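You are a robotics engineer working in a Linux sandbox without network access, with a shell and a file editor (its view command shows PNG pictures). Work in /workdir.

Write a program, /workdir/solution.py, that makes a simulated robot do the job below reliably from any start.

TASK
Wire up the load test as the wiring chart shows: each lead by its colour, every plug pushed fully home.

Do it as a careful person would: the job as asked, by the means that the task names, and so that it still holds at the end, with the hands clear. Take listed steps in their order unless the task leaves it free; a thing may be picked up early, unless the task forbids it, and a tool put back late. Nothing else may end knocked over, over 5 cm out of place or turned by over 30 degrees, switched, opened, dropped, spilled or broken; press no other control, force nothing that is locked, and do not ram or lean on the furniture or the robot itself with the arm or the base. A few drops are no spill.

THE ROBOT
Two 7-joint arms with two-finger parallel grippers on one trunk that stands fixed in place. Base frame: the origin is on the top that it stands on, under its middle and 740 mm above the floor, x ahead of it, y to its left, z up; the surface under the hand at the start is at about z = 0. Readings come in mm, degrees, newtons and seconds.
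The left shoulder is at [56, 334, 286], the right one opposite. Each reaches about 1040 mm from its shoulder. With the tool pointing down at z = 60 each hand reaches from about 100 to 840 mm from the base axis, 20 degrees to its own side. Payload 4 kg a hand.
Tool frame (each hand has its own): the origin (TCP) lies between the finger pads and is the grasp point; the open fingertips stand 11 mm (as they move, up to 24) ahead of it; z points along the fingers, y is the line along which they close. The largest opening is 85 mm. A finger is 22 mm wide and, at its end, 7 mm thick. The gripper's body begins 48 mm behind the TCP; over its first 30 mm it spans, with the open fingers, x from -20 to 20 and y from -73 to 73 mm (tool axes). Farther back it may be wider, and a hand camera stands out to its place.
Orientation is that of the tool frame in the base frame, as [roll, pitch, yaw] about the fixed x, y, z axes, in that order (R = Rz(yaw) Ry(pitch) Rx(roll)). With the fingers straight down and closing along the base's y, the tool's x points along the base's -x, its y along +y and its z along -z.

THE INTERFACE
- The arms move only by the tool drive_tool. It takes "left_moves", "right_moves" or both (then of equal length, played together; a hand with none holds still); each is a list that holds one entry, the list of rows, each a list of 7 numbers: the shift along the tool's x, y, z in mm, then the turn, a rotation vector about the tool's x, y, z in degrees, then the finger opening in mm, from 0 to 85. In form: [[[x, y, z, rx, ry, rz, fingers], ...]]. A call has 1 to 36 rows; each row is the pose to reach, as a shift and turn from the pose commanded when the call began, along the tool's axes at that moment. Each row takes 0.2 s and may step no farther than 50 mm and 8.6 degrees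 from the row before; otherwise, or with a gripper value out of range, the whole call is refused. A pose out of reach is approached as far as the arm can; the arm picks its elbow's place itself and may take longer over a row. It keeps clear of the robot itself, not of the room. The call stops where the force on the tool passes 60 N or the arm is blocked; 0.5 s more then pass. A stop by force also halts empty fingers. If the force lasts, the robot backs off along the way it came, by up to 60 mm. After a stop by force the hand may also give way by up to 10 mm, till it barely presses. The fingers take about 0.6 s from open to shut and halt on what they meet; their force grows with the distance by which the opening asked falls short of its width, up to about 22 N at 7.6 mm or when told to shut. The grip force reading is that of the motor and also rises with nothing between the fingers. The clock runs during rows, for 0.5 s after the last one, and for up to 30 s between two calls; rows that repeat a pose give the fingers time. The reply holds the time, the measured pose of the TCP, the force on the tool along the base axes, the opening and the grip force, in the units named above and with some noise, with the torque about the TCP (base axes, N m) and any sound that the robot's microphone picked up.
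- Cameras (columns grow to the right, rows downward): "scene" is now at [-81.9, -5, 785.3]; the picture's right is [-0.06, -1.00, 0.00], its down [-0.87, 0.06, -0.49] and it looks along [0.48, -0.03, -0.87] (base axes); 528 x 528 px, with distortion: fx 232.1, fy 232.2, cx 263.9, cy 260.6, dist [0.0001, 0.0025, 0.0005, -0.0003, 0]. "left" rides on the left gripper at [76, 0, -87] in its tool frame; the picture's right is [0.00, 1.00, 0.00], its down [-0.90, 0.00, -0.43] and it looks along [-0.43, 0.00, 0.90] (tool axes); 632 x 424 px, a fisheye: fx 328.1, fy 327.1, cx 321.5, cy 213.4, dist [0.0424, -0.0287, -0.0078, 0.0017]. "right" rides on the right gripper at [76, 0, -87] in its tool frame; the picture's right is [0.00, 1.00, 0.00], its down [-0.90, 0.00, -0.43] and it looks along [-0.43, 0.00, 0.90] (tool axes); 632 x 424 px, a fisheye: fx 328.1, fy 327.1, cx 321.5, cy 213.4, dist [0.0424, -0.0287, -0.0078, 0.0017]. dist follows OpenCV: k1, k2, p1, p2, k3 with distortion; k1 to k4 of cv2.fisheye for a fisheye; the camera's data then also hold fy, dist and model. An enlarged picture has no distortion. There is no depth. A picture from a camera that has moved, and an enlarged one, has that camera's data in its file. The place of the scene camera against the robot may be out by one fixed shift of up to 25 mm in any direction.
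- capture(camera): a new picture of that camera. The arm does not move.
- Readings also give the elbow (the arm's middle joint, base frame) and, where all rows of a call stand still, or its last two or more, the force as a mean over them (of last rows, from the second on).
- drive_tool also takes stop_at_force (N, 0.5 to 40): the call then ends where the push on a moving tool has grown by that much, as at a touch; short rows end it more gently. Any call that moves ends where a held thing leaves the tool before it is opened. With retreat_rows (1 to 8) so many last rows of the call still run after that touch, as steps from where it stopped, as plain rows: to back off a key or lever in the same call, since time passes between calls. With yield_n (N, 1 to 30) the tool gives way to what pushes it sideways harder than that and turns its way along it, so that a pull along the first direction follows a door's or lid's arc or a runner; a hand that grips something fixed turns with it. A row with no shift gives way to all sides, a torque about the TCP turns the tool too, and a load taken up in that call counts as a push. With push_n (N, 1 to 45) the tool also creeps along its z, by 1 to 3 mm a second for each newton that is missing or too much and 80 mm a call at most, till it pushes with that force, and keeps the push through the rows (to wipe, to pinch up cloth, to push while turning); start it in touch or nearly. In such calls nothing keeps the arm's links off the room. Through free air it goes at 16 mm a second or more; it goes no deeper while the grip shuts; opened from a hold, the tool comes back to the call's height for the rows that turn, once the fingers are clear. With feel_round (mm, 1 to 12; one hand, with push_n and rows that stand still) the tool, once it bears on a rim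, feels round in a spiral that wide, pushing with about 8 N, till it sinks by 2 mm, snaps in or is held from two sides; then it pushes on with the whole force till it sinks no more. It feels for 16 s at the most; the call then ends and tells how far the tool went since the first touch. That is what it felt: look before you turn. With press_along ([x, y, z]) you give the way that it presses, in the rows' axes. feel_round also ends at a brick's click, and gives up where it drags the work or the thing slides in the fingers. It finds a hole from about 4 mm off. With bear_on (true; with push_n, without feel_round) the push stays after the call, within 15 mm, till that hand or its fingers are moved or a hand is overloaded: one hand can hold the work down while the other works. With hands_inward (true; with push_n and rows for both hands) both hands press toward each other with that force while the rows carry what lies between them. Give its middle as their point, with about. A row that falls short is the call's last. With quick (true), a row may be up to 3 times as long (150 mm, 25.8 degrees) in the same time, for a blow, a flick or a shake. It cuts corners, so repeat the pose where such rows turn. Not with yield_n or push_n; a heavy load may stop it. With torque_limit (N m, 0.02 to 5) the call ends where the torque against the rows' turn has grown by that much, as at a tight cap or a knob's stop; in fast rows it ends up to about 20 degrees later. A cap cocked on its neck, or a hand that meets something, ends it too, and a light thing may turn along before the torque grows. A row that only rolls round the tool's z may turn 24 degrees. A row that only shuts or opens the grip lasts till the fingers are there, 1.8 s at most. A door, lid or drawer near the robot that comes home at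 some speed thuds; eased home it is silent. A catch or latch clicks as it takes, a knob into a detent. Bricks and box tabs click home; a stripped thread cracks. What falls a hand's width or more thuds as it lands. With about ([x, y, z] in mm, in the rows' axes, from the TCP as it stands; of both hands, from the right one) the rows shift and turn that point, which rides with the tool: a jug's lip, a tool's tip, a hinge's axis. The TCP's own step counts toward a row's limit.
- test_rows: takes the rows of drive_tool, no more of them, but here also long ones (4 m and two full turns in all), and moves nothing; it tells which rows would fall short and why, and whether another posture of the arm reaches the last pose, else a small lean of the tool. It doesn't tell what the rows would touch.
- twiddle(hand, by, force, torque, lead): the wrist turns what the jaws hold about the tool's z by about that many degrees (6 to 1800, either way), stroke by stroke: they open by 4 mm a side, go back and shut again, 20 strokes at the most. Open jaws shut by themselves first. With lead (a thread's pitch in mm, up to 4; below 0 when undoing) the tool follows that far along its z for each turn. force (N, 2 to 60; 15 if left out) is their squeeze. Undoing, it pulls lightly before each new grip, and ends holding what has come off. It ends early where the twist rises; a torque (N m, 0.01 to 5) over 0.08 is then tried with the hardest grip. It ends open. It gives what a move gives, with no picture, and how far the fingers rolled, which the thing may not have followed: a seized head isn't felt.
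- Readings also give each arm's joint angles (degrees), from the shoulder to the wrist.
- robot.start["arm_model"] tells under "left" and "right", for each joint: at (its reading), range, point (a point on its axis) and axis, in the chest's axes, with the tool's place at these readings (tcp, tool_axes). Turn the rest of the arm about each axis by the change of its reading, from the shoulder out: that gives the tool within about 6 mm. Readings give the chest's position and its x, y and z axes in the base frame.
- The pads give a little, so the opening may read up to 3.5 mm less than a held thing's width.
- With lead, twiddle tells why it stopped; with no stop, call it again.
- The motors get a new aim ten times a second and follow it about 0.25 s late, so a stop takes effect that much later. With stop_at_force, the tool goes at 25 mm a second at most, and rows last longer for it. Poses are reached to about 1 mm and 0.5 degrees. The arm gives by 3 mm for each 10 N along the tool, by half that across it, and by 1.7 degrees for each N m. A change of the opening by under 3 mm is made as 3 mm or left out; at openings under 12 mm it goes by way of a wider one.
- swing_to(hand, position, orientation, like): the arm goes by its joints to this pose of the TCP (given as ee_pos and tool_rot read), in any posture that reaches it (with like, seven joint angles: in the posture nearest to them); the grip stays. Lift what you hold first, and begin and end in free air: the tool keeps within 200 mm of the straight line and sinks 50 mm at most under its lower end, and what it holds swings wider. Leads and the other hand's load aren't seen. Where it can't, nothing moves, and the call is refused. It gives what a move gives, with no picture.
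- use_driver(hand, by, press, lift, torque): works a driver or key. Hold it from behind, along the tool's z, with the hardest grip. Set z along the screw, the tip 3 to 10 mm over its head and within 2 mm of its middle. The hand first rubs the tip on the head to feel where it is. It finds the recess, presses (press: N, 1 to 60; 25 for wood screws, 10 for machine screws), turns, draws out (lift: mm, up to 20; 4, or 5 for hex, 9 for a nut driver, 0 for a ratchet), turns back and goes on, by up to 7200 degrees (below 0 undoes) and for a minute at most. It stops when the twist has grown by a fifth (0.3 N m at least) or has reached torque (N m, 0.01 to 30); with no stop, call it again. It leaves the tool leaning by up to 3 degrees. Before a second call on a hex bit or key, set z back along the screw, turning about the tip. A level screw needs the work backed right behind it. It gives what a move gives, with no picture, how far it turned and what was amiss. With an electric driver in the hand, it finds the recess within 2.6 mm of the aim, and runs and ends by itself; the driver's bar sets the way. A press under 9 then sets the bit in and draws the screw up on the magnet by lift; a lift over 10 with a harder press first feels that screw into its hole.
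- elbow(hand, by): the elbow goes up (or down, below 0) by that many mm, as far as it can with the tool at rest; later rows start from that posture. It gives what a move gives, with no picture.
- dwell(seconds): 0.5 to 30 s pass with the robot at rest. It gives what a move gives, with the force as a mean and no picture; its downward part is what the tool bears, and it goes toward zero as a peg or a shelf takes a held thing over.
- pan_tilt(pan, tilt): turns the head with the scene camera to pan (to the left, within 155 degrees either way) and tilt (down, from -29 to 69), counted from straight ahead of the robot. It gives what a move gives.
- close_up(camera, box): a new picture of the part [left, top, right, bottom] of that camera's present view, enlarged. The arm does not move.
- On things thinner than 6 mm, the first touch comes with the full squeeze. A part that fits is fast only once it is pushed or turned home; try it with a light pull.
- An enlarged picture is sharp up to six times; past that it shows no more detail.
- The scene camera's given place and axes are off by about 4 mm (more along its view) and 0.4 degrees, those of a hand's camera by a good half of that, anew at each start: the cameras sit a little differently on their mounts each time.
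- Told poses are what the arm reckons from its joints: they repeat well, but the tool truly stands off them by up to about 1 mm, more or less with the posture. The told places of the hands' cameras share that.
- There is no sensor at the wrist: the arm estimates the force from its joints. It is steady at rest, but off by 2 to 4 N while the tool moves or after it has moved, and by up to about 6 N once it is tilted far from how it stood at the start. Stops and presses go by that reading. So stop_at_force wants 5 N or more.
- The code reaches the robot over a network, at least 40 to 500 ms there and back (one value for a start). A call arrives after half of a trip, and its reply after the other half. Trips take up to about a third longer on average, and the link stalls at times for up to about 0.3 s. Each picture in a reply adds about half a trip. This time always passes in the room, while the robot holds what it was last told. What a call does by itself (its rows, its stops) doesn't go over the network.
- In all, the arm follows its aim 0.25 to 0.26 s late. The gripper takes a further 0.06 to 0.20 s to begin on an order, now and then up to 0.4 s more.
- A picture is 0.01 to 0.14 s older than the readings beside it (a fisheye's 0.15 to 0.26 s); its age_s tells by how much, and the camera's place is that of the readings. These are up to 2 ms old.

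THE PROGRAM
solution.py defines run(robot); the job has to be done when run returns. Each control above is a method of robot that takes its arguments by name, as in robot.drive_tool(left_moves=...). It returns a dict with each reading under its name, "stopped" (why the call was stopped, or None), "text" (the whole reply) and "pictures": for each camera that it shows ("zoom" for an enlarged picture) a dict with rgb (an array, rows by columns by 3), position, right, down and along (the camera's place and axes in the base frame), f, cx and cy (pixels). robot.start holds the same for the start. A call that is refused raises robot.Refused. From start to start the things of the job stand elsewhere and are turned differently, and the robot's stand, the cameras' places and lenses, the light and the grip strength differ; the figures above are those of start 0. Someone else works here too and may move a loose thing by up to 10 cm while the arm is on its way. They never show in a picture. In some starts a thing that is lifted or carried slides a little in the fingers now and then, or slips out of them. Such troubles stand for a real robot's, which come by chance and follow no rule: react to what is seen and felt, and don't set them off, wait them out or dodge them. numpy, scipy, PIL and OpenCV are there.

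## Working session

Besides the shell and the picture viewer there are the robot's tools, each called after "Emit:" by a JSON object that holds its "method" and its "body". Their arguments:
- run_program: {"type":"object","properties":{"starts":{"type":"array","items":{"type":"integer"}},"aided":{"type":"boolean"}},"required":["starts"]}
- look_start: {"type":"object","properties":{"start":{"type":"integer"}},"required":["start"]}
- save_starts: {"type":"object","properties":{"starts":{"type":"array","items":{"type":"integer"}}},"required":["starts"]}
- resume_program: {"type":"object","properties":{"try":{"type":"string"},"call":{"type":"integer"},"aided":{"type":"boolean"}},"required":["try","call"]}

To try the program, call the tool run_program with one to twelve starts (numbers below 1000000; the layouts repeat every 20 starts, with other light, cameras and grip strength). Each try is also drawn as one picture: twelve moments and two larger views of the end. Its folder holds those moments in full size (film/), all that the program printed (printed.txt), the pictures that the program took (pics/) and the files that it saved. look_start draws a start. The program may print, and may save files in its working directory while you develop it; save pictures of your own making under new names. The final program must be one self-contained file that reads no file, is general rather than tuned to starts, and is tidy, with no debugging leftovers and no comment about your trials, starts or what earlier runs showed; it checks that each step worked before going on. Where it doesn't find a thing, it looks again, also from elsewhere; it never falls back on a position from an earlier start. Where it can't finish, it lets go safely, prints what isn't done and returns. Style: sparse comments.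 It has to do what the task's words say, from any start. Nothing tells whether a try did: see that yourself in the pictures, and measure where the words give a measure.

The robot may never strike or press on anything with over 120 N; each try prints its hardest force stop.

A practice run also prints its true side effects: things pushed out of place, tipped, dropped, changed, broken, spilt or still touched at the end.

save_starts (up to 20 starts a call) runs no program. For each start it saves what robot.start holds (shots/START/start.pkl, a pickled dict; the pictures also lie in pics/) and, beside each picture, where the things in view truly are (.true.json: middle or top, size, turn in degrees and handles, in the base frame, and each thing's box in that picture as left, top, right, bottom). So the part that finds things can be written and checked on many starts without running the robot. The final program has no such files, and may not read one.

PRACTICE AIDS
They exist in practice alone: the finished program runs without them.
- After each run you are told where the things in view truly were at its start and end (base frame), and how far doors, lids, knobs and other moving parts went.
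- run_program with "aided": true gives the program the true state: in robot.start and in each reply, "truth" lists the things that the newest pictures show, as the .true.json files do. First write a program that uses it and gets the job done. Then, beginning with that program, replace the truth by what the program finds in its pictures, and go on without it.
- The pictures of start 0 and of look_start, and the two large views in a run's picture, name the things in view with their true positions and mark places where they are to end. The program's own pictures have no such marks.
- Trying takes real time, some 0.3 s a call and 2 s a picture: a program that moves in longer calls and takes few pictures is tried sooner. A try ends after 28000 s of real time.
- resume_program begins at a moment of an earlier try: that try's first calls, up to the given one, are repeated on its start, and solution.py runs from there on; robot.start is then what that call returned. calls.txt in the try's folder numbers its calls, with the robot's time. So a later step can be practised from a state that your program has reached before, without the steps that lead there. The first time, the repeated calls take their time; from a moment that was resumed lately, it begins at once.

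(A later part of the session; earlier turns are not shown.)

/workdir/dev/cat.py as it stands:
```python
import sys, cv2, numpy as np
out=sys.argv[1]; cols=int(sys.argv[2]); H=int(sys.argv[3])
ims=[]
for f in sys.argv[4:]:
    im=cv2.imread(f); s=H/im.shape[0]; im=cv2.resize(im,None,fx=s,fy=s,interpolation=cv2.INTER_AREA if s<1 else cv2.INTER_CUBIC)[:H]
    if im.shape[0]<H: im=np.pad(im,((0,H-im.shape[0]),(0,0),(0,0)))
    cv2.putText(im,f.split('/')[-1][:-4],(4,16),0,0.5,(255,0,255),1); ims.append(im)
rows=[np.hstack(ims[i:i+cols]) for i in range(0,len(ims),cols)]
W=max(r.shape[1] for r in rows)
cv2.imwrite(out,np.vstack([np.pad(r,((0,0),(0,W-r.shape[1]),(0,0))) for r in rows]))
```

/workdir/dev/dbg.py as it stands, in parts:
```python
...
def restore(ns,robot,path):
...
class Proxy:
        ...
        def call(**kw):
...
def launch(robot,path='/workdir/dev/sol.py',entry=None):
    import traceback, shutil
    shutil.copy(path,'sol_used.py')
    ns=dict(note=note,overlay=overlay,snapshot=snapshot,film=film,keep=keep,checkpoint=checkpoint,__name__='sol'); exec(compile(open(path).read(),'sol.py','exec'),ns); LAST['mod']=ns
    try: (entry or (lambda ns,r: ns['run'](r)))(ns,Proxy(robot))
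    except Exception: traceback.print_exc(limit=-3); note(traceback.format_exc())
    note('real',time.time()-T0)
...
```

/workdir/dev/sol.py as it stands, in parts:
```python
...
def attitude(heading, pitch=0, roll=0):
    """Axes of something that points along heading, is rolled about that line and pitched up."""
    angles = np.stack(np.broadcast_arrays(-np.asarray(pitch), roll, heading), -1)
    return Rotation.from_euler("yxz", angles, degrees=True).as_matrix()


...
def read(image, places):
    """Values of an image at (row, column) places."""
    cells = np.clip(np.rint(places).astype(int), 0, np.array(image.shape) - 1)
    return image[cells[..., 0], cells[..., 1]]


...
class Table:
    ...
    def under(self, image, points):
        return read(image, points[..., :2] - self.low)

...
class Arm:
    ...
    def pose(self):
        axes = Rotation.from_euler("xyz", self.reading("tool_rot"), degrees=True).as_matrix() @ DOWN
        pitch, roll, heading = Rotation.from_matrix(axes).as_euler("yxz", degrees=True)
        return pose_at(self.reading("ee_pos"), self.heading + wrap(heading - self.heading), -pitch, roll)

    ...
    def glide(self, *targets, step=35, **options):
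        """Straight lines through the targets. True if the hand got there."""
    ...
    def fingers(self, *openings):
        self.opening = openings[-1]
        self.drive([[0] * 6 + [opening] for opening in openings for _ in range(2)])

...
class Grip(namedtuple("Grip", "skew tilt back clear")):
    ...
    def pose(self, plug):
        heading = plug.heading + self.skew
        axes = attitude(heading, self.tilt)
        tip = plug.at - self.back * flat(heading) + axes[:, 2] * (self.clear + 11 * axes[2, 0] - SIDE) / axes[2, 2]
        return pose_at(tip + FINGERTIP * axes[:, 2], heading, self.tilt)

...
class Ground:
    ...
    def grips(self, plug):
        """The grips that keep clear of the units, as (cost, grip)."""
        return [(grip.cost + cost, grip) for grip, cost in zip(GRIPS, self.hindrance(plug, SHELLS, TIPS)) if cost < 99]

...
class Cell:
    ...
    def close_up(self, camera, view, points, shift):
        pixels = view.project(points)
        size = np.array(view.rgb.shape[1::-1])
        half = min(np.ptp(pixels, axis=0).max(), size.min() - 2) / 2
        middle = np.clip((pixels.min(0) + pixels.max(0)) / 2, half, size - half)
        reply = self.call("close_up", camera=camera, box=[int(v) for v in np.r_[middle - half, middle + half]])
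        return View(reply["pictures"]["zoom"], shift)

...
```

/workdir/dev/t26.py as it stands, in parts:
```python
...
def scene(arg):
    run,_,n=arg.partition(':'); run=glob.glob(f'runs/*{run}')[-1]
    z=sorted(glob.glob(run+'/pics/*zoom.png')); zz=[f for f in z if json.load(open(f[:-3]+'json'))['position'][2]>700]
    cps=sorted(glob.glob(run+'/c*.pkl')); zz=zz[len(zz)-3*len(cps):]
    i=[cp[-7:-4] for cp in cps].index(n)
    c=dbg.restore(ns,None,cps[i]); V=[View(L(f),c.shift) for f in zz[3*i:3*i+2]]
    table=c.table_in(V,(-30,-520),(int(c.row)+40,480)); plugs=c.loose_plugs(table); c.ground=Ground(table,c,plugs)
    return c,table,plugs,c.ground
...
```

```bash
cd /workdir; cat > /tmp/t.py <<'E'
import sys; sys.path.insert(0,'dev'); from t26 import *
c,table,plugs,g=scene('024_start169:164')
p=[p for p in plugs if p.colour=='black'][0]
print(g.grips(p))
for grip,sh in zip(GRIPS,SHELLS):
    if grip.back>3 or grip.clear>3: continue
    s=p.at*(1,1,0)+sh@attitude(p.heading).T; h=table.under(g.hard[0],s)>s[:,2]
    say(grip,h.sum(),s[h][:4])
print(c.row,c.sockets[:,:2].round())
E
python3 /tmp/t.py
```

```text
[]
(-40 11 2.5 0.50) 2 [[76.2 -19.4 96.9] [76.7 -15.4 116.6]]
(-40 17 2.5 0.50) 5 [[76.0 -12.6 83.9] [73.9 -10.1 93.5] [76.0 -6.6 103.1] [73.9 -4.1 112.6]]
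(-40 24 2.5 0.50) 15 [[76.0 -6.8 69.9] [73.6 -3.2 79.1] [71.3 0.40 88.2] [75.7 -17.3 96.3]]
(-30 11 2.5 0.50) 3 [[77.5 -22.0 105.5] [75.7 -30.0 106.8] [73.6 -28.8 116.6]]
(-30 17 2.5 0.50) 10 [[74.9 -28.3 74.4] [72.4 -26.2 83.9] [69.9 -24.1 93.5] [73.2 -12.4 101.1]]
(-30 24 2.5 0.50) 22 [[75.1 -23.7 60.9] [71.4 -20.5 69.9] [68.5 -17.3 79.1] [65.5 -14.2 88.2]]
(-20 11 2.5 0.50) 2 [[76.9 -23.9 114.0] [76.6 27.6 110.8]]
(-20 17 2.5 0.50) 6 [[69.5 -26.5 101.1] [70.6 -14.6 108.7] [71.7 -2.6 116.3] [75.5 29.2 72.3]]
(-20 24 2.5 0.50) 16 [[65.8 -32.1 79.1] [62.3 -29.5 88.2] [63.0 -16.8 94.6] [63.6 -4.2 101.0]]
(-10 11 2.5 0.50) 5 [[74.5 -26.0 122.6] [54.7 24.7 77.2] [69.7 9.2 81.4] [50.7 28.8 106.6]]
(-10 17 2.5 0.50) 7 [[67.1 -29.1 108.7] [66.0 -17.3 116.3] [49.7 29.8 65.9] [64.3 14.7 72.3]]
(-10 24 2.5 0.50) 13 [[58.4 -20.1 101.0] [56.7 -7.6 107.5] [44.9 34.8 51.9] [58.9 20.4 60.8]]
(0 11 2.5 0.50) 9 [[44.5 6.7 77.2] [58.6 26.1 77.2] [62.0 -6.0 81.4] [76.1 13.4 81.4]]
(0 17 2.5 0.50) 9 [[38.8 10.9 65.9] [52.9 30.3 65.9] [55.8 -1.5 72.3] [69.9 17.9 72.3]]
(0 24 2.5 0.50) 16 [[52.2 -24.8 107.5] [33.2 14.9 51.9] [49.4 3.1 60.8] [63.5 22.5 60.8]]
(10 11 2.5 0.50) 12 [[37.7 -12.8 77.2] [48.2 8.7 77.2] [58.7 30.3 77.2] [57.1 -22.3 81.4]]
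(10 17 2.5 0.50) 15 [[31.3 -9.7 65.9] [41.8 11.9 65.9] [50.2 -18.9 72.3] [60.7 2.7 72.3]]
(10 24 2.5 0.50) 21 [[25.1 -6.7 51.9] [35.6 14.9 51.9] [43.1 -15.5 60.8] [53.6 6.1 60.8]]
(20 11 2.5 0.50) 12 [[34.3 -33.2 77.2] [41.0 -10.2 77.2] [47.6 12.9 77.2] [61.7 -16.1 81.4]]
(20 17 2.5 0.50) 17 [[27.5 -31.3 65.9] [34.1 -8.2 65.9] [40.7 14.9 65.9] [54.3 -14.0 72.3]]
(20 24 2.5 0.50) 23 [[77.1 26.3 107.5] [20.8 -29.4 51.9] [27.5 -6.3 51.9] [34.1 16.8 51.9]]
(30 11 2.5 0.50) 10 [[37.1 -30.0 77.2] [39.6 -6.2 77.2] [58.6 -32.3 81.4] [61.1 -8.4 81.4]]
(30 17 2.5 0.50) 13 [[30.0 -29.3 65.9] [32.5 -5.4 65.9] [50.9 -31.5 72.3] [53.4 -7.6 72.3]]
(30 24 2.5 0.50) 22 [[77.3 18.8 101.0] [66.4 12.1 107.5] [20.6 -52.4 51.9] [23.1 -28.6 51.9]]
(40 11 2.5 0.50) 5 [[35.1 -26.3 77.2] [56.6 -24.8 81.4] [29.4 -26.7 106.6] [50.9 -25.2 110.8]]
(40 17 2.5 0.50) 9 [[71.6 -2.7 116.3] [27.9 -26.8 65.9] [48.9 -25.4 72.3] [69.9 -23.9 78.8]]
(40 24 2.5 0.50) 20 [[77.4 13.5 94.6] [67.8 4.9 101.0] [58.2 -3.7 107.5] [22.7 -51.3 51.9]]
318.58810274437485 [[ 319.  259.]
 [ 319.  211.]
 [ 320.  125.]
 [ 320.   83.]
 [ 320.   23.]
 [ 320.  -18.]
 [ 319. -105.]
 [ 319. -153.]
 [ 318. -265.]
 [ 318. -312.]]
```

```bash
cd /workdir; grep -nE "60 N|stop" runs/024_start177/moves.txt | grep -v "stop_at_force': [0-9]*} $" | cut -c1-330 | head -30; sed -n 1,75p runs/024_start177/log.txt | grep -vE "regret|unit|err" | cut -c1-250 | tail -42
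```

```text
28:044 110 drive r [285.7 258.5 56.4] F[-1.3 -0.90 1.5] g12.0 q[79 54  4 69 16 52 94] el[130   5 529] {'stop_at_force': 11} ["stopped in row 17 (right hand): the force on the tool changed by as much as was asked; the commanded pose now lies on the row's line, as far along as the tool got"]
29:045 114 drive r [291.4 259.0 56.6] F[0.40 1.4 -1.4] g12.0 q[77 54  3 68 16 53 95] el[137   5 528] {'stop_at_force': 24} ['heard: snap', "stopped in row 14 (right hand): the force on the tool changed by as much as was asked; the commanded pose now lies on the row's line, as far along as the tool got"]
50:075 185 drive r [142.5 -26.7 27.5] F[0.00 -0.40 -0.70] g10.4 q[ 65  40  -9 114   4  42 -13] el[178 -83 605]  ['stopped in row 1 (right hand): the force on the tool passed its limit at 60 N (the readings are from after the stop); the commanded pose is now the measured one']
66:098 240 drive r [285.3 124.4 55.9] F[3.8 2.7 -0.10] g12.0 q[ 65  44 -19 102  60  46  53] el[187 -63 585] {'stop_at_force': 11} ["stopped in row 17 (right hand): the force on the tool changed by as much as was asked; the commanded pose now lies on the row's line, as far along as the tool got"]
67:099 243 drive r [288.4 124.2 56.2] F[0.80 2.2 1.0] g12.0 q[ 64  44 -20 102  59  46  54] el[191 -65 586] {'stop_at_force': 24} ['heard: snap', "stopped in row 12 (right hand): the force on the tool changed by as much as was asked; the commanded pose now lies on the row's line, as far along as the tool got"]
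82:121 310 drive r [289.2 211.0 56.0] F[-0.90 0.90 0.60] g12.0 q[ 62  52 -24  81  47  55  72] el[218 -36 542] {'stop_at_force': 11} ["stopped in row 16 (right hand): the force on the tool changed by as much as was asked; the commanded pose now lies on the row's line, as far along as the tool got"]
83:122 314 drive r [294.6 211.0 56.6] F[-2.0 0.80 0.90] g12.0 q[ 61  53 -25  79  46  56  74] el[224 -38 540] {'stop_at_force': 24} ['heard: snap', "stopped in row 14 (right hand): the force on the tool changed by as much as was asked; the commanded pose now lies on the row's line, as far along as the tool got"]
97:143 354 drive r [293.2 82.7 56.7] F[0.40 -0.30 0.10] g12.0 q[ 52  41 -20 104  38  39  81] el[ 230 -114  605] {'stop_at_force': 11} ["stopped in row 17 (right hand): the force on the tool changed by as much as was asked; the commanded pose now lies on the row's line, as far along as the tool got"]
98:144 357 drive r [298.3 82.7 56.7] F[-1.1 0.20 -0.60] g12.0 q[ 51  41 -21 103  38  39  82] el[ 235 -116  603] {'stop_at_force': 24} ['heard: snap', "stopped in row 12 (right hand): the force on the tool changed by as much as was asked; the commanded pose now lies on the row's line, as far along as the tool got"]
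113:166 416 drive l [295.1 22.8 56.4] F[-2.2 1.6 1.3] g12.0 q[ 64  31   6 122  15  21 106] el[161 133 644] {'stop_at_force': 11} ["stopped in row 14 (left hand): the force on the tool changed by as much as was asked; the commanded pose now lies on the row's line, as far along as the tool got"]
114:167 419 drive l [300.4 22.4 56.2] F[-2.8 -0.10 -0.60] g12.0 q[ 62  31   5 122  16  21 107] el[167 136 644] {'stop_at_force': 24} ['heard: snap', "stopped in row 12 (left hand): the force on the tool changed by as much as was asked; the commanded pose now lies on the row's line, as far along as the tool got"]
128:188 454 drive l [292.1 -103.1 56.1] F[-2.2 -1.1 -1.7] g12.0 q[ 68  40   0 101  17  35  97] el[164  77 607] {'stop_at_force': 11} ["stopped in row 16 (left hand): the force on the tool changed by as much as was asked; the commanded pose now lies on the row's line, as far along as the tool got"]
129:189 457 drive l [298.3 -103.2 56.2] F[-1.9 1.2 -0.30] g12.0 q[ 67  40   0 100  18  35  98] el[171  80 606] {'stop_at_force': 24} ['heard: snap', "stopped in row 14 (left hand): the force on the tool changed by as much as was asked; the commanded pose now lies on the row's line, as far along as the tool got"]
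146:213 519 drive l [281.5 -257.4 56.6] F[-2.1 0.80 -1.5] g12.0 q[83 50  7 84 28 35 76] el[101   9 554] {'stop_at_force': 11} ["stopped in row 17 (left hand): the force on the tool changed by as much as was asked; the commanded pose now lies on the row's line, as far along as the tool got"]
147:214 523 drive l [287.7 -258.0 56.5] F[-1.2 0.00 -2.0] g12.0 q[82 50  5 83 28 35 77] el[110  10 555] {'stop_at_force': 24} ['heard: snap', "stopped in row 14 (left hand): the force on the tool changed by as much as was asked; the commanded pose now lies on the row's line, as far along as the tool got"]
173:253 593 drive l [292.4 -151.6 57.1] F[-2.0 -0.40 0.00] g12.0 q[67 44 -4 91 20 42 94] el[179  61 585] {'stop_at_force': 11} ["stopped in row 17 (left hand): the force on the tool changed by as much as was asked; the commanded pose now lies on the row's line, as far along as the tool got"]
174:254 596 drive l [293.4 -151.6 57.1] F[-2.4 0.00 0.20] g12.0 q[66 44 -5 91 20 42 95] el[184  62 586] {'stop_at_force': 24} ["stopped in row 11 (left hand): the force on the tool changed by as much as was asked; the commanded pose now lies on the row's line, as far along as the tool got"]
200:290 700 drive l [290.0 -19.5 54.2] F[-1.1 0.00 1.7] g12.0 q[ 78  35  12 120  33  21  80] el[112  92 629] {'stop_at_force': 11} ["stopped in row 14 (left hand): the force on the tool changed by as much as was asked; the commanded pose now lies on the row's line, as far along as the tool got"]
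201:291 702 drive l [291.4 -19.7 54.2] F[-2.0 1.9 0.40] g12.0 q[ 78  35  11 120  33  21  80] el[115  94 629] {'stop_at_force': 24} ["stopped in row 10 (left hand): the force on the tool changed by as much as was asked; the commanded pose now lies on the row's line, as far along as the tool got"]
220:317 752 drive l [296.4 -302.0 56.2] F[-3.1 0.60 0.30] g12.0 q[76 50  1 84 36 24 70] el[139  14 552] {'stop_at_force': 24} ['heard: snap', "stopped in row 13 (left hand): the force on the tool changed by as much as was asked; the commanded pose now lies on the row's line, as far along as the tool got"]
004 lens left [0.71 -0.05 0.44] [0.00 0.00 -0.01]
009 lens right [1.1 0.74 2.8] [0.00 -0.00 0.05]
016 pairs [[330.0 -134.8 330.0 -184.6] [330.3 -298.0 330.3 -347.9] [329.8 -5.4 329.8 -48.3] [329.5 235.5 329.5 186.8] [329.5 99.0 329.8 56.1]]
022 residual 2.0
022 sockets [-0.26 26.4 -21.4] 5 [317.7 256.0 317.9 208.4 318.3 122.7 318.5 80.5 318.8 20.4 319.0 -22.2 316.9 -104.1 316.9 -152.2 316.7 -262.5 316.7 -310.9]
026 plugs ((red [254.0 -202.0] 270.0 0.94) (red [251.0 219.0] 90.0 0.92) (yel [133.6 -157.9] 288.0 0.98) (yel [12.6 247.1] 108.0 0.96) (gre [278.8 93.0] 84.0 0.92) (gre [261.0 -330.0] 270.0 0.88) (blu [135.8 -302.0] 264.0 0.96) (blu [197.0 112.0] 90.
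026 steps ((connect 2.3) (connect 2.8) (connect 2.9) (connect 3.1))
026 PLAN right (red [251.0 219.0 6.0] 90.0 0.92) (-30 17 2.5 0.50) 0 0 [137.5 -32.3 0.00] slide 0 1.4
029 closely [1.9 0.39 0.00] 0.49 0.97
033 gripped [-0.26 0.39 0.03 0.15 -0.10 -0.19] 12.0
034 lying 5.5 0.00 1.00
039 hold [-0.04 0.34 0.24] 0.72
041 ring 0 [-0.01 2.0 0.75] 1.1
044 pushed 11 False 3.8
045 pushed 24 True 1.3
051 plugs ((red [144.2 -17.6] 306.0 0.99) (yel [133.6 -157.9] 288.0 0.98) (yel [12.4 247.9] 108.0 0.97) (gre [278.8 93.0] 84.0 0.92) (gre [261.0 -330.0] 270.0 0.88) (blu [135.8 -302.0] 264.0 0.96) (blu [197.0 112.0] 90.0 0.96) (bla [177.0 -195.0] 264
051 steps ((connect -3.7) (haul -2.7) (connect 2.5) (connect 3.6))
051 PLAN right (red [144.2 -17.6 6.0] -54.0 0.99) (-40 24 2.5 4.2) 2 0 None slide 0 4.3
054 closely [2.0 3.3 0.00] -2.4 1.00
058 gripped [0.01 0.23 0.10 0.23 -0.30 0.27] 0.00
058 FAILED
064 plugs ((red [140.4 -31.0] 282.0 0.99) (yel [133.6 -157.9] 288.0 0.98) (yel [12.6 247.1] 108.0 0.96) (gre [278.8 93.0] 84.0 0.91) (gre [261.0 -330.0] 270.0 0.88) (blu [135.8 -302.0] 264.0 0.96) (blu [197.0 112.0] 90.0 0.96) (bla [177.0 -196.0] 270
064 steps ((connect -3.6) (haul -2.5) (connect 2.5) (connect 3.5))
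064 PLAN right (red [140.4 -31.0 6.0] -78.0 0.99) (-40 17 2.5 0.50) 2 0 None slide 0 4.4
067 closely [1.9 2.3 0.00] 0.83 0.95
071 gripped [-0.05 0.05 0.33 -0.10 0.00 0.10] 12.0
072 lying 10.5 0.01 0.98
076 gripped [-3.9 -5.9 0.63 0.04 0.10 -0.10] 2.4
076 FAILED
082 plugs ((red [122.0 -68.0] 246.0 0.98) (yel [133.0 -156.0] 288.0 0.98) (yel [12.4 247.9] 108.0 0.97) (gre [278.8 93.0] 84.0 0.91) (gre [261.0 -330.0] 270.0 0.88) (blu [135.8 -302.0] 264.0 0.96) (blu [197.0 113.0] 90.0 0.96) (bla [156.0 226.0] 90.0
082 steps ((connect -6.5) (connect -2.9) (connect 3.2) (connect 3.3))
082 PLAN right (red [122.0 -68.0 6.0] -114.0 0.98) (-20 24 2.5 0.50) 2 0 None slide 0/-24 1.5
085 closely [2.9 1.5 0.00] -0.83 0.93
089 gripped [0.44 0.11 0.10 -0.19 -0.10 0.18] 12.0
090 lying 3.8 0.02 0.91
093 hold [0.30 0.74 2.2] 0.79
095 ring 2 [-0.01 1.00 0.25] 1.1
098 pushed 11 False 2.0
099 pushed 24 True 4.9
105 plugs ((yel [133.0 -157.0] 288.0 0.97) (yel [12.6 247.1] 108.0 0.96) (gre [278.8 93.0] 84.0 0.91) (gre [261.0 -330.0] 270.0 0.89) (blu [135.8 -302.0] 264.0 0.96) (blu [197.0 113.0] 90.0 0.85) (bla [177.0 -194.0] 270.0 0.97) (bla [146.0 223.0] 78.
```

```bash
cd /workdir; ls runs/024_start177/t*.jpg | tr '\n' ' '; python3 dev/cat.py /tmp/a.jpg 1 480 runs/024_start177/t051.jpg runs/024_start177/t064.jpg runs/024_start177/t0[78]*.jpg
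```

```text
runs/024_start177/t026.jpg runs/024_start177/t051.jpg runs/024_start177/t064.jpg runs/024_start177/t082.jpg runs/024_start177/t105.jpg runs/024_start177/t128.jpg runs/024_start177/t150.jpg runs/024_start177/t173.jpg runs/024_start177/t195.jpg runs/024_start177/t220.jpg runs/024_start177/t238.jpg runs/024_start177/t262.jpg runs/024_start177/t273.jpg runs/024_start177/t299.jpg runs/024_start177/t323.jpg 
```

```bash
cd /workdir; grep -E "^0(5[2-9]|6[5-9]|7[0-8]) " runs/024_start177/moves.txt | cut -c1-150; python3 dev/cat.py /tmp/a.jpg 3 420 runs/024_start177/o054.jpg runs/024_start177/o067.jpg runs/024_start177/o072.jpg;  python3 dev/cat.py /tmp/b.jpg 1 420 runs/024_start177/t051.jpg runs/024_start177/t064.jpg
```

```text
052 137 swing r [147.4 23.9 190.3] F[2.3 -1.2 0.00] g24.0 q[73 32 -8 90  6 81  2] el[ 131 -116  640]  
053 138 drive r [147.3 24.5 94.4] F[3.3 -0.50 -1.1] g36.8 q[73 41 -8 95  8 67  0] el[143 -68 604]  
055 140 drive r [148.4 8.9 53.4] F[1.5 -0.20 -1.3] g36.8 q[72 44 -7 99  7 60  0] el[154 -52 588]  
056 142 drive r [147.7 -1.0 30.2] F[2.4 0.40 -1.6] g36.8 q[ 72  46  -7 102   8  56  -1] el[153 -42 577] {'stop_at_force': 10} 
057 143 drive r [147.8 -0.80 30.7] F[2.0 0.50 -0.10] g12.0 q[ 72  45  -7 102   8  55  -1] el[154 -43 579]  
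058 145 drive r [147.7 -0.70 30.7] F[1.5 -0.30 0.10] g0.0 q[ 72  45  -7 102   8  55  -1] el[154 -43 579]  
059 146 drive r [147.7 -0.70 30.8] F[1.4 -0.20 -0.60] g24.0 q[ 72  45  -7 102   8  55  -1] el[154 -43 579]  
065 174 swing r [154.0 -4.5 189.9] F[0.90 -0.10 -1.2] g24.0 q[ 63  24 -10 101   0  71 -11] el[ 142 -174  668]  
066 175 drive r [154.7 -5.8 93.5] F[1.8 -0.70 -0.70] g36.8 q[ 64  34  -9 108   2  54 -13] el[ 165 -121  635]  
068 177 drive r [149.8 -14.4 50.5] F[1.9 -1.5 -0.20] g36.8 q[ 65  38  -9 111   3  47 -13] el[174 -95 615]  
069 178 drive r [146.3 -20.8 27.1] F[1.6 -0.10 -0.20] g36.8 q[ 65  41  -8 113   4  42 -13] el[179 -81 604] {'stop_at_force': 10} 
070 180 drive r [146.3 -20.8 27.1] F[1.7 -0.10 -0.20] g12.0 q[ 65  41  -8 113   4  42 -13] el[179 -81 604]  
071 182 drive r [146.3 -20.8 27.0] F[1.6 0.00 -0.30] g12.0 q[ 65  41  -8 113   4  42 -13] el[179 -81 604]  
073 183 drive r [146.3 -20.8 26.9] F[1.5 -0.10 -0.30] g18.0 q[ 65  41  -8 113   4  42 -13] el[179 -81 604]  
074 184 drive r [143.0 -27.0 27.0] F[1.1 -0.40 -1.0] g18.0 q[ 65  40  -8 114   4  41 -13] el[177 -82 606]  
075 185 drive r [142.5 -26.7 27.5] F[0.00 -0.40 -0.70] g10.4 q[ 65  40  -9 114   4  42 -13] el[178 -83 605]  ['stopped in row 1 (right hand): the forc
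076 186 drive r [142.5 -26.7 27.3] F[0.10 -0.40 -0.60] g2.4 q[ 65  40  -9 114   4  42 -13] el[178 -83 605]  
077 188 drive r [142.5 -26.7 27.2] F[0.20 -0.40 -0.60] g24.4 q[ 65  40  -9 114   4  42 -13] el[178 -83 605]  
078 190 drive r [148.7 -13.6 199.9] F[1.1 1.3 -0.60] g24.4 q[ 62  23 -11 102   1  72 -12] el[ 139 -187  674]  
```

View /tmp/a.jpg

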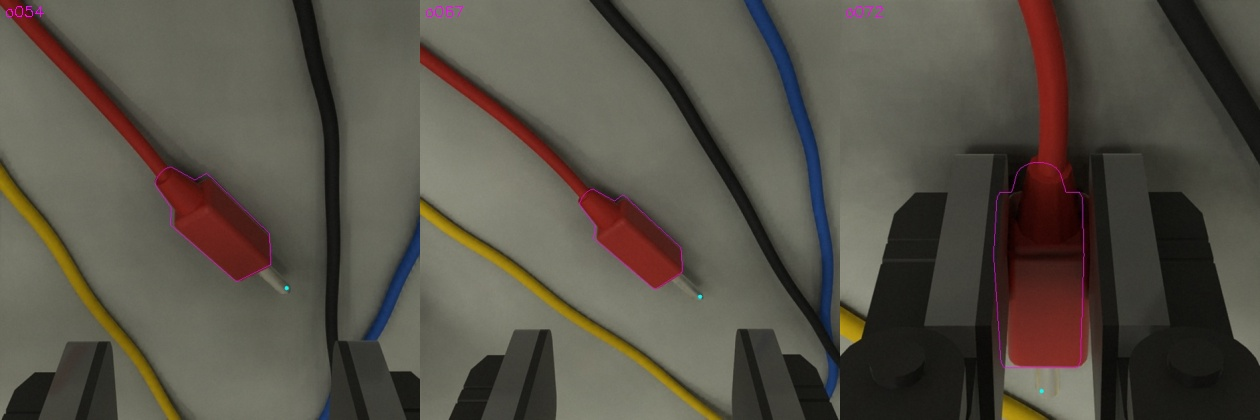

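View /tmp/b.jpg

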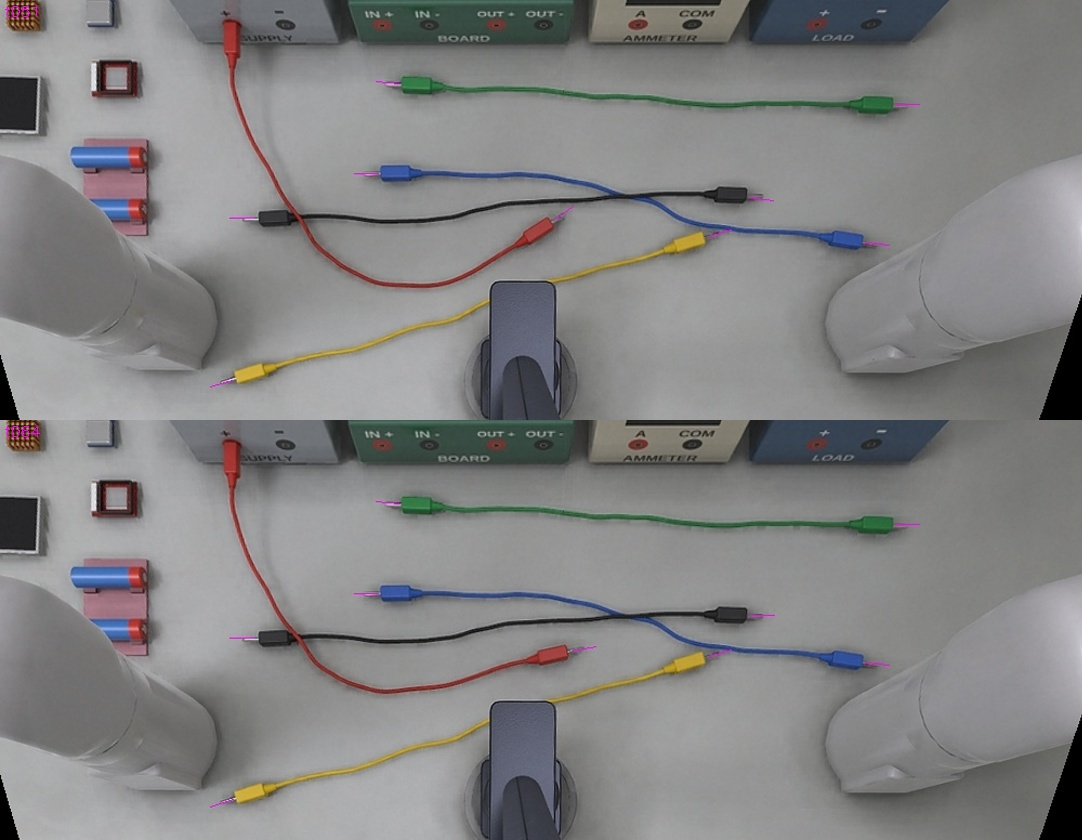

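```bash
cd /workdir; cat > dev/t27.py <<'E'
import glob,re,pickle,numpy as np
rows=[]
for run in sorted(glob.glob('runs/02[0-9]_*')):
    try: L=open(run+'/log.txt').read().split('\n')
    except: continue
    S=None
    for i,l in enumerate(L):
        if ' sockets ' in l:
            S=np.array([float(x) for x in l.split('[')[-1].rstrip(']').split()]).reshape(-1,2)
        m=re.match(r'(\d+) PLAN (\w+) \((\w+) \[(\S+) (\S+) \S+ (\S+) \S+ \([^)]*\) (\d) (\S+) \[(\S+) (\S+)',l)
        if m and S is not None:
            col=m[3][:3]; ok=True
            for j in range(i+1,len(L)):
                if 'FAILED' in L[j]: ok=False;break
                if ' plugs ' in L[j]: break
            if not ok or j==len(L)-1: continue
            p=re.findall(r'\(%s \[(\S+) (\S+)\] (\S+) (\S+?)\)'%col,L[j])
            cost=None
            for k in range(j+1,min(j+9,len(L))):
                mm=re.match(r'\d+ regret %s\w* \S+ \((.*)\)'%col,L[k])
                if mm: cost=min([float(x) for x in mm[1].split()] or [20]);break
            if len(p)!=1: p=[(0,0,0,0)]
            rows.append((run[5:],col,int(m[7]),*S[int(m[7])],float(m[9]),float(m[10]),*map(float,p[0][:3]),cost))
pickle.dump(rows,open('/tmp/land.pkl','wb'))
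for r in sorted(rows,key=lambda r:(r[2],round(r[3]/50),round(r[4]/50),r[6])):
    print('%s %s s%d (%.0f,%.0f) land(%.0f,%.0f) -> (%.0f,%.0f,%.0f) cost %s'%(r[0][:3]+r[0][9:],*r[1:9],(r[9]+180)%360-180,r[10]))
E
python3 dev/t27.py | wc -l; python3 dev/t27.py | grep -v None
```

```text
179
024177 red s0 (318,256) land(138,-32) -> (144,-18,-54) cost 4.3
023157 red s0 (318,259) land(130,-0) -> (191,26,-36) cost 0.8
024169 red s0 (319,259) land(70,91) -> (167,87,-24) cost 0.5
023155 red s0 (318,359) land(180,48) -> (204,65,-60) cost 0.0
023146 red s0 (368,259) land(82,94) -> (173,86,-36) cost 0.0
024166 red s0 (368,260) land(82,95) -> (169,81,-60) cost 0.25
023140 red s0 (368,310) land(76,82) -> (185,74,-48) cost 0.8
024163 red s0 (368,307) land(70,106) -> (170,88,-60) cost 0.25
024178 red s0 (368,308) land(69,106) -> (175,94,-48) cost 1.3
023150 red s0 (368,308) land(70,107) -> (165,93,-60) cost 0.0
023152 red s0 (368,308) land(69,107) -> (88,119,-72) cost 0.0
024161 red s0 (369,309) land(71,108) -> (178,91,-48) cost 0.8
024165 red s0 (368,309) land(69,108) -> (185,86,-60) cost 1.3
023141 red s0 (367,309) land(69,108) -> (175,119,-48) cost 0.0
023151 red s0 (368,309) land(69,108) -> (164,112,-66) cost 0.25
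024164 red s0 (367,310) land(69,108) -> (160,95,-54) cost 1.2
024162 red s0 (346,314) land(70,116) -> (225,111,-12) cost 9.6
024173 red s0 (352,359) land(77,132) -> (177,117,-54) cost 0.0
023156 red s0 (369,358) land(71,156) -> (203,136,-60) cost 0.0
024177 bla s1 (318,208) land(68,-90) -> (162,-42,-48) cost 0.62
023157 bla s1 (318,211) land(68,-90) -> (172,48,-78) cost 1.0
024169 bla s1 (319,211) land(68,-88) -> (153,-42,-36) cost 20
023155 bla s1 (318,311) land(66,83) -> (158,81,-42) cost 0.0
023148 bla s1 (317,311) land(66,114) -> (156,98,-48) cost 0.8
024179 bla s1 (368,160) land(112,-106) -> (191,-47,-42) cost 0.05
024167 bla s1 (367,161) land(110,-105) -> (169,-50,-60) cost 0.0
023159 bla s1 (368,160) land(93,-87) -> (182,-37,-18) cost 1.1
023146 bla s1 (368,211) land(123,-80) -> (206,-31,-42) cost 1.8
024178 bla s1 (368,260) land(66,85) -> (161,80,-60) cost 0.0
023140 bla s1 (368,262) land(65,87) -> (158,73,-42) cost 0.0
023150 bla s1 (368,260) land(74,90) -> (172,79,-42) cost 0.0
023152 bla s1 (368,261) land(73,91) -> (170,82,-48) cost 0.8
024165 bla s1 (368,261) land(73,91) -> (164,84,-42) cost 0.0
024163 bla s1 (368,259) land(82,94) -> (167,78,-60) cost 0.74
024161 bla s1 (369,261) land(83,96) -> (169,78,-54) cost 0.86
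023141 bla s1 (367,261) land(81,96) -> (164,76,-42) cost 0.19
023151 bla s1 (368,261) land(83,96) -> (140,6,-78) cost 1.6
024164 bla s1 (367,262) land(82,96) -> (163,85,-48) cost 0.74
024162 bla s1 (346,265) land(72,99) -> (164,90,-42) cost 0.8
024173 bla s1 (353,310) land(70,111) -> (162,97,-48) cost 0.8
023156 bla s1 (369,310) land(66,135) -> (162,114,-48) cost 0.0
023148 red s2 (317,225) land(68,58) -> (168,65,-36) cost 20
024179 red s2 (368,73) land(72,218) -> (146,156,42) cost 0.0
023159 red s2 (369,74) land(72,219) -> (144,157,42) cost 0.0
024167 red s2 (368,75) land(72,220) -> (152,138,30) cost 0.8
023154 red s2 (368,76) land(71,220) -> (145,167,36) cost 0.0
023154 bla s3 (368,33) land(66,208) -> (144,152,48) cost 0.0
024166 bla s3 (368,83) land(71,203) -> (146,150,42) cost 0.0
024177 yel s4 (319,20) land(66,-207) -> (139,-142,-30) cost 0.5
023157 yel s4 (318,22) land(67,-205) -> (138,-143,-30) cost 0.0
023148 yel s4 (317,123) land(167,-215) -> (172,-138,-30) cost 0.0
023155 yel s4 (318,123) land(75,-168) -> (148,-107,-30) cost 1.3
023146 yel s4 (367,23) land(71,-97) -> (148,-73,-30) cost 2.0
024163 yel s4 (368,71) land(77,-156) -> (153,-98,-48) cost 0.49
024178 yel s4 (369,72) land(78,-156) -> (100,-155,-90) cost 0.36
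023150 yel s4 (368,72) land(77,-155) -> (163,-82,-30) cost 1.5
024161 yel s4 (369,73) land(79,-155) -> (159,-90,-48) cost 0.49
023151 yel s4 (369,73) land(78,-155) -> (156,-100,-48) cost 0.49
023141 yel s4 (367,73) land(77,-155) -> (114,-192,-84) cost 0.36
024164 yel s4 (368,73) land(77,-155) -> (154,-100,-54) cost 0.49
023140 yel s4 (368,74) land(77,-154) -> (156,-102,-54) cost 0.49
024162 yel s4 (367,75) land(76,-153) -> (156,-86,-42) cost 1.1
024177 blu s5 (319,-22) land(68,-219) -> (115,-199,12) cost 1.7
023157 blu s5 (318,-20) land(66,-217) -> (162,-149,-6) cost 0.0
024169 blu s5 (319,-18) land(67,-215) -> (145,-145,-36) cost 0.0
024179 blu s5 (369,-71) land(72,-216) -> (152,-161,-30) cost 1.1
023159 blu s5 (370,-70) land(73,-215) -> (70,-178,-78) cost 0.33
023154 blu s5 (368,-69) land(71,-214) -> (164,-144,-6) cost 0.46
024167 blu s5 (368,-69) land(73,-213) -> (149,-159,-30) cost 0.33
024163 blu s5 (367,29) land(76,-199) -> (165,-136,-48) cost 0.5
024178 blu s5 (369,29) land(77,-198) -> (168,-121,-42) cost 0.8
023150 blu s5 (368,30) land(76,-198) -> (146,-127,-42) cost 0.77
024165 blu s5 (368,30) land(77,-197) -> (151,-148,-48) cost 0.0
023151 blu s5 (369,31) land(78,-197) -> (157,-132,-48) cost 0.0
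023152 blu s5 (367,31) land(75,-197) -> (163,-134,-36) cost 0.0
023141 blu s5 (367,31) land(76,-197) -> (162,-122,-36) cost 0.15
024161 blu s5 (369,31) land(78,-197) -> (165,-122,-36) cost 0.15
024164 blu s5 (368,31) land(76,-197) -> (169,-124,-30) cost 0.62
024162 blu s5 (367,33) land(75,-195) -> (167,-128,-48) cost 1.8
023140 blu s5 (367,32) land(70,-170) -> (95,-174,-90) cost 0.49
024173 blu s5 (366,81) land(149,-218) -> (186,-122,-48) cost 0.0
023156 blu s5 (370,79) land(95,-169) -> (145,-132,-48) cost 0.12
024169 yel s6 (318,-105) land(68,154) -> (171,93,30) cost 0.99
024179 yel s6 (369,-154) land(95,94) -> (170,42,48) cost 0.12
023159 yel s6 (368,-153) land(94,94) -> (172,39,42) cost 0.12
023154 yel s6 (367,-152) land(93,95) -> (168,41,54) cost 0.8
024167 yel s6 (369,-153) land(87,101) -> (165,58,30) cost 1.4
024165 yel s6 (368,-54) land(77,174) -> (156,113,42) cost 0.49
023152 yel s6 (369,-53) land(77,175) -> (159,113,48) cost 0.49
024173 yel s6 (366,-4) land(68,198) -> (145,138,48) cost 0.12
023156 yel s6 (368,-2) land(70,199) -> (157,127,42) cost 0.12
024161 gre s7 (369,-100) land(72,-220) -> (152,-165,-12) cost 0.5
024169 gre s8 (298,-268) land(70,-97) -> (142,-125,24) cost 0.0
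023157 gre s8 (319,-262) land(71,-95) -> (157,-81,24) cost 0.8
024177 gre s8 (317,-262) land(68,-95) -> (174,-90,24) cost 0.8
023148 gre s8 (317,-160) land(68,99) -> (148,60,36) cost 20
023155 gre s8 (319,-161) land(197,113) -> (200,91,48) cost 0.0
024179 gre s8 (368,-313) land(70,-111) -> (176,-100,48) cost 0.8
024167 gre s8 (368,-312) land(70,-110) -> (170,-90,42) cost 0.75
023159 gre s8 (368,-312) land(70,-110) -> (156,-95,54) cost 0.8
023154 gre s8 (368,-311) land(69,-109) -> (154,-96,48) cost 0.03
024166 gre s8 (372,-264) land(70,-89) -> (166,-77,42) cost 0.5
023146 gre s8 (368,-262) land(66,-87) -> (170,-79,42) cost 0.0
023151 gre s8 (353,-218) land(73,-100) -> (170,-80,36) cost 0.0
024165 gre s8 (368,-212) land(71,-93) -> (171,-64,24) cost 0.76
024178 gre s8 (369,-212) land(73,-92) -> (166,-78,24) cost 0.62
023150 gre s8 (370,-212) land(74,-92) -> (172,-78,24) cost 0.8
023141 gre s8 (367,-211) land(72,-91) -> (160,-72,42) cost 0.15
024164 gre s8 (368,-211) land(72,-91) -> (106,-96,36) cost 0.0
023140 gre s8 (368,-210) land(194,70) -> (205,51,60) cost 0.0
023152 gre s8 (368,-211) land(132,72) -> (137,55,72) cost 3.2
024163 gre s8 (368,-213) land(125,78) -> (183,24,48) cost 0.8
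024162 gre s8 (367,-209) land(124,82) -> (187,41,48) cost 0.92
024173 gre s8 (346,-169) land(78,94) -> (180,57,42) cost 0.12
023156 gre s8 (368,-160) land(194,120) -> (208,112,66) cost 0.0
023155 blu s9 (319,-209) land(217,72) -> (243,43,-18) cost 0.0
023148 blu s9 (317,-207) land(66,92) -> (162,52,48) cost 0.49
023146 blu s9 (368,-310) land(69,-108) -> (172,-96,48) cost 0.0
024166 blu s9 (372,-312) land(66,-106) -> (156,-95,48) cost 0.8
```

```bash
cd /workdir; cp dev/sol.py dev/sol_v6.py; cat dev/ed.py; cat dev/load.py; sed -n 160,182p runs/024_start169/calls.txt | cut -c1-150
```

```text
class Ed:
    def __init__(s,p='/workdir/dev/sol.py'): s.p=p; s.s=open(p).read()
    def rep(s,a,b,n=1):
        assert s.s.count(a)==n,(a,s.s.count(a)); s.s=s.s.replace(a,b)
    def cut(s,a,b,new):
        i=s.s.index(a); j=s.s.index(b,i) if b else len(s.s); s.s=s.s[:i]+new+s.s[j:]
    def save(s): compile(s.s,s.p,'exec'); open(s.p,'w').write(s.s)
import sys; sys.path.insert(0,'/workdir/dev')
import dbg
def quiet(*a,**k): pass
def module(note=quiet,overlay=quiet):
    ns=dict(note=note,overlay=overlay,snapshot=quiet,film=quiet,keep=quiet,checkpoint=quiet,__name__='sol'); exec(compile(open('/workdir/dev/sol.py').read(),'/workdir/dev/sol.py','exec'),ns); dbg.LAST['mod']=ns; return ns
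def say(*a): print(' '.join(dbg.fmt(x) for x in a))
160 430.1 s drive_tool
161 433.6 s drive_tool
162 435.1 s drive_tool
163 437.4 s drive_tool
164 441.8 s swing_to
165 442.1 s close_up
166 442.4 s close_up
167 442.8 s close_up
168 457.6 s swing_to
169 459.6 s drive_tool
170 461.7 s drive_tool
171 463.3 s drive_tool
172 480.1 s drive_tool
173 481.7 s drive_tool
174 484.0 s drive_tool
175 487.7 s swing_to
176 487.9 s close_up
177 488.3 s close_up
178 488.7 s close_up
179 497.5 s swing_to
180 499.1 s drive_tool
181 499.3 s close_up
182 500.9 s drive_tool
```

```bash
cd /workdir; cp solution.py dev/launcher.py; cat > solution.py <<'E'
import sys; sys.path.insert(0,'/workdir/dev')
import dbg
def run(robot):
    def entry(ns,r):
        c=dbg.restore(ns,r,'/workdir/runs/024_start169/c164.pkl'); c.state={**c.state,**{k:v for k,v in robot.start.items() if k!='pictures'}}
        arm=c.arms[1]; arm.heading=0; arm.parked=False; arm.opening=0
        def shot():
            c.close_up('scene',c.eye,ns['box']((230,120,60),150,170,60),c.shift); c.call('capture',camera='right')
        shot(); arm.fingers(24); shot()
        here=arm.pose(); arm.glide(ns['raised'](here,50)); shot()
        import numpy as np
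        arm.glide(np.r_[270,140,230,here[3:]]); shot()
    dbg.launch(robot,entry=entry)
E
```

```text
(no output)
```

Emit:
{"method": "resume_program", "body": {"try": "024_start169", "call": 172, "aided": true}}

```text
start 169: the program ran to its end; ended at 489 s after 11 calls; force stops 0; side effects: rig black lead is still touched; picture: runs/025_start169/film.png
truly, at the start (base frame, mm): red test lead middle [251.0, 77.0, 2.0]; red plug middle [256.0, 292.0, 6.0], turned 74.0 degrees; red plug middle [245.0, -138.0, 6.0], turned 48.0 degrees; black test lead middle [147.0, 28.0, 2.0]; black plug middle [143.0, 242.0, 6.0], turned -159.0 degrees; black plug middle [152.0, -187.0, 6.0], turned 44.0 degrees; yellow test lead middle [136.0, 50.0, 3.0]; yellow plug middle [184.0, 257.0, 6.0], turned 154.0 degrees; yellow plug middle [107.0, -157.0, 6.0], turned -146.0 degrees; green test lead middle [271.0, -68.0, 2.0]; green plug middle [273.0, 147.0, 6.0], turned 49.0 degrees; green plug middle [269.0, -283.0, 6.0], turned 90.0 degrees; blue test lead middle [189.0, -79.0, 2.0]; blue plug middle [191.0, 136.0, 6.0], turned 161.0 degrees; blue plug middle [186.0, -294.0, 6.0], turned 33.0 degrees; wiring chart middle [550.0, -18.0, 133.0], turned -90.0 degrees
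truly, at the end (base frame, mm): red test lead middle [195.0, 189.0, 17.0]; red plug middle [307.0, 260.0, 36.0], turned -62.0 degrees; red plug middle [308.0, 125.0, 36.0], turned -99.0 degrees; black test lead middle [260.0, 151.0, 157.0]; black plug middle [299.0, 99.0, 144.0], turned 159.0 degrees; black plug middle [307.0, 212.0, 36.0], turned -175.0 degrees; yellow test lead middle [197.0, -35.0, 15.0]; yellow plug middle [308.0, -103.0, 36.0], turned -91.0 degrees; yellow plug middle [308.0, 23.0, 36.0], turned -90.0 degrees; green test lead middle [235.0, -63.0, 2.0]; green plug middle [202.0, 148.0, 6.0], turned 74.0 degrees; green plug middle [270.0, -275.0, 6.0], turned 77.0 degrees; blue test lead middle [188.0, -79.0, 2.0]; blue plug middle [184.0, 136.0, 6.0], turned 114.0 degrees; blue plug middle [186.0, -294.0, 6.0], turned 73.0 degrees; bench supply middle [373.0, 235.0, 58.0], turned -90.0 degrees
```

```bash
cd /workdir; ls runs/025_start169/pics/*.png | tail -12; python3 dev/cat.py /tmp/a.jpg 4 380 $(ls runs/025_start169/pics/*zoom.png | tail -4) $(ls runs/025_start169/pics/*right.png | tail -4)
```

```text
runs/025_start169/pics/208_zoom.png
runs/025_start169/pics/209_right.png
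runs/025_start169/pics/211_zoom.png
runs/025_start169/pics/212_right.png
runs/025_start169/pics/215_zoom.png
runs/025_start169/pics/216_right.png
runs/025_start169/pics/218_zoom.png
runs/025_start169/pics/219_right.png
```

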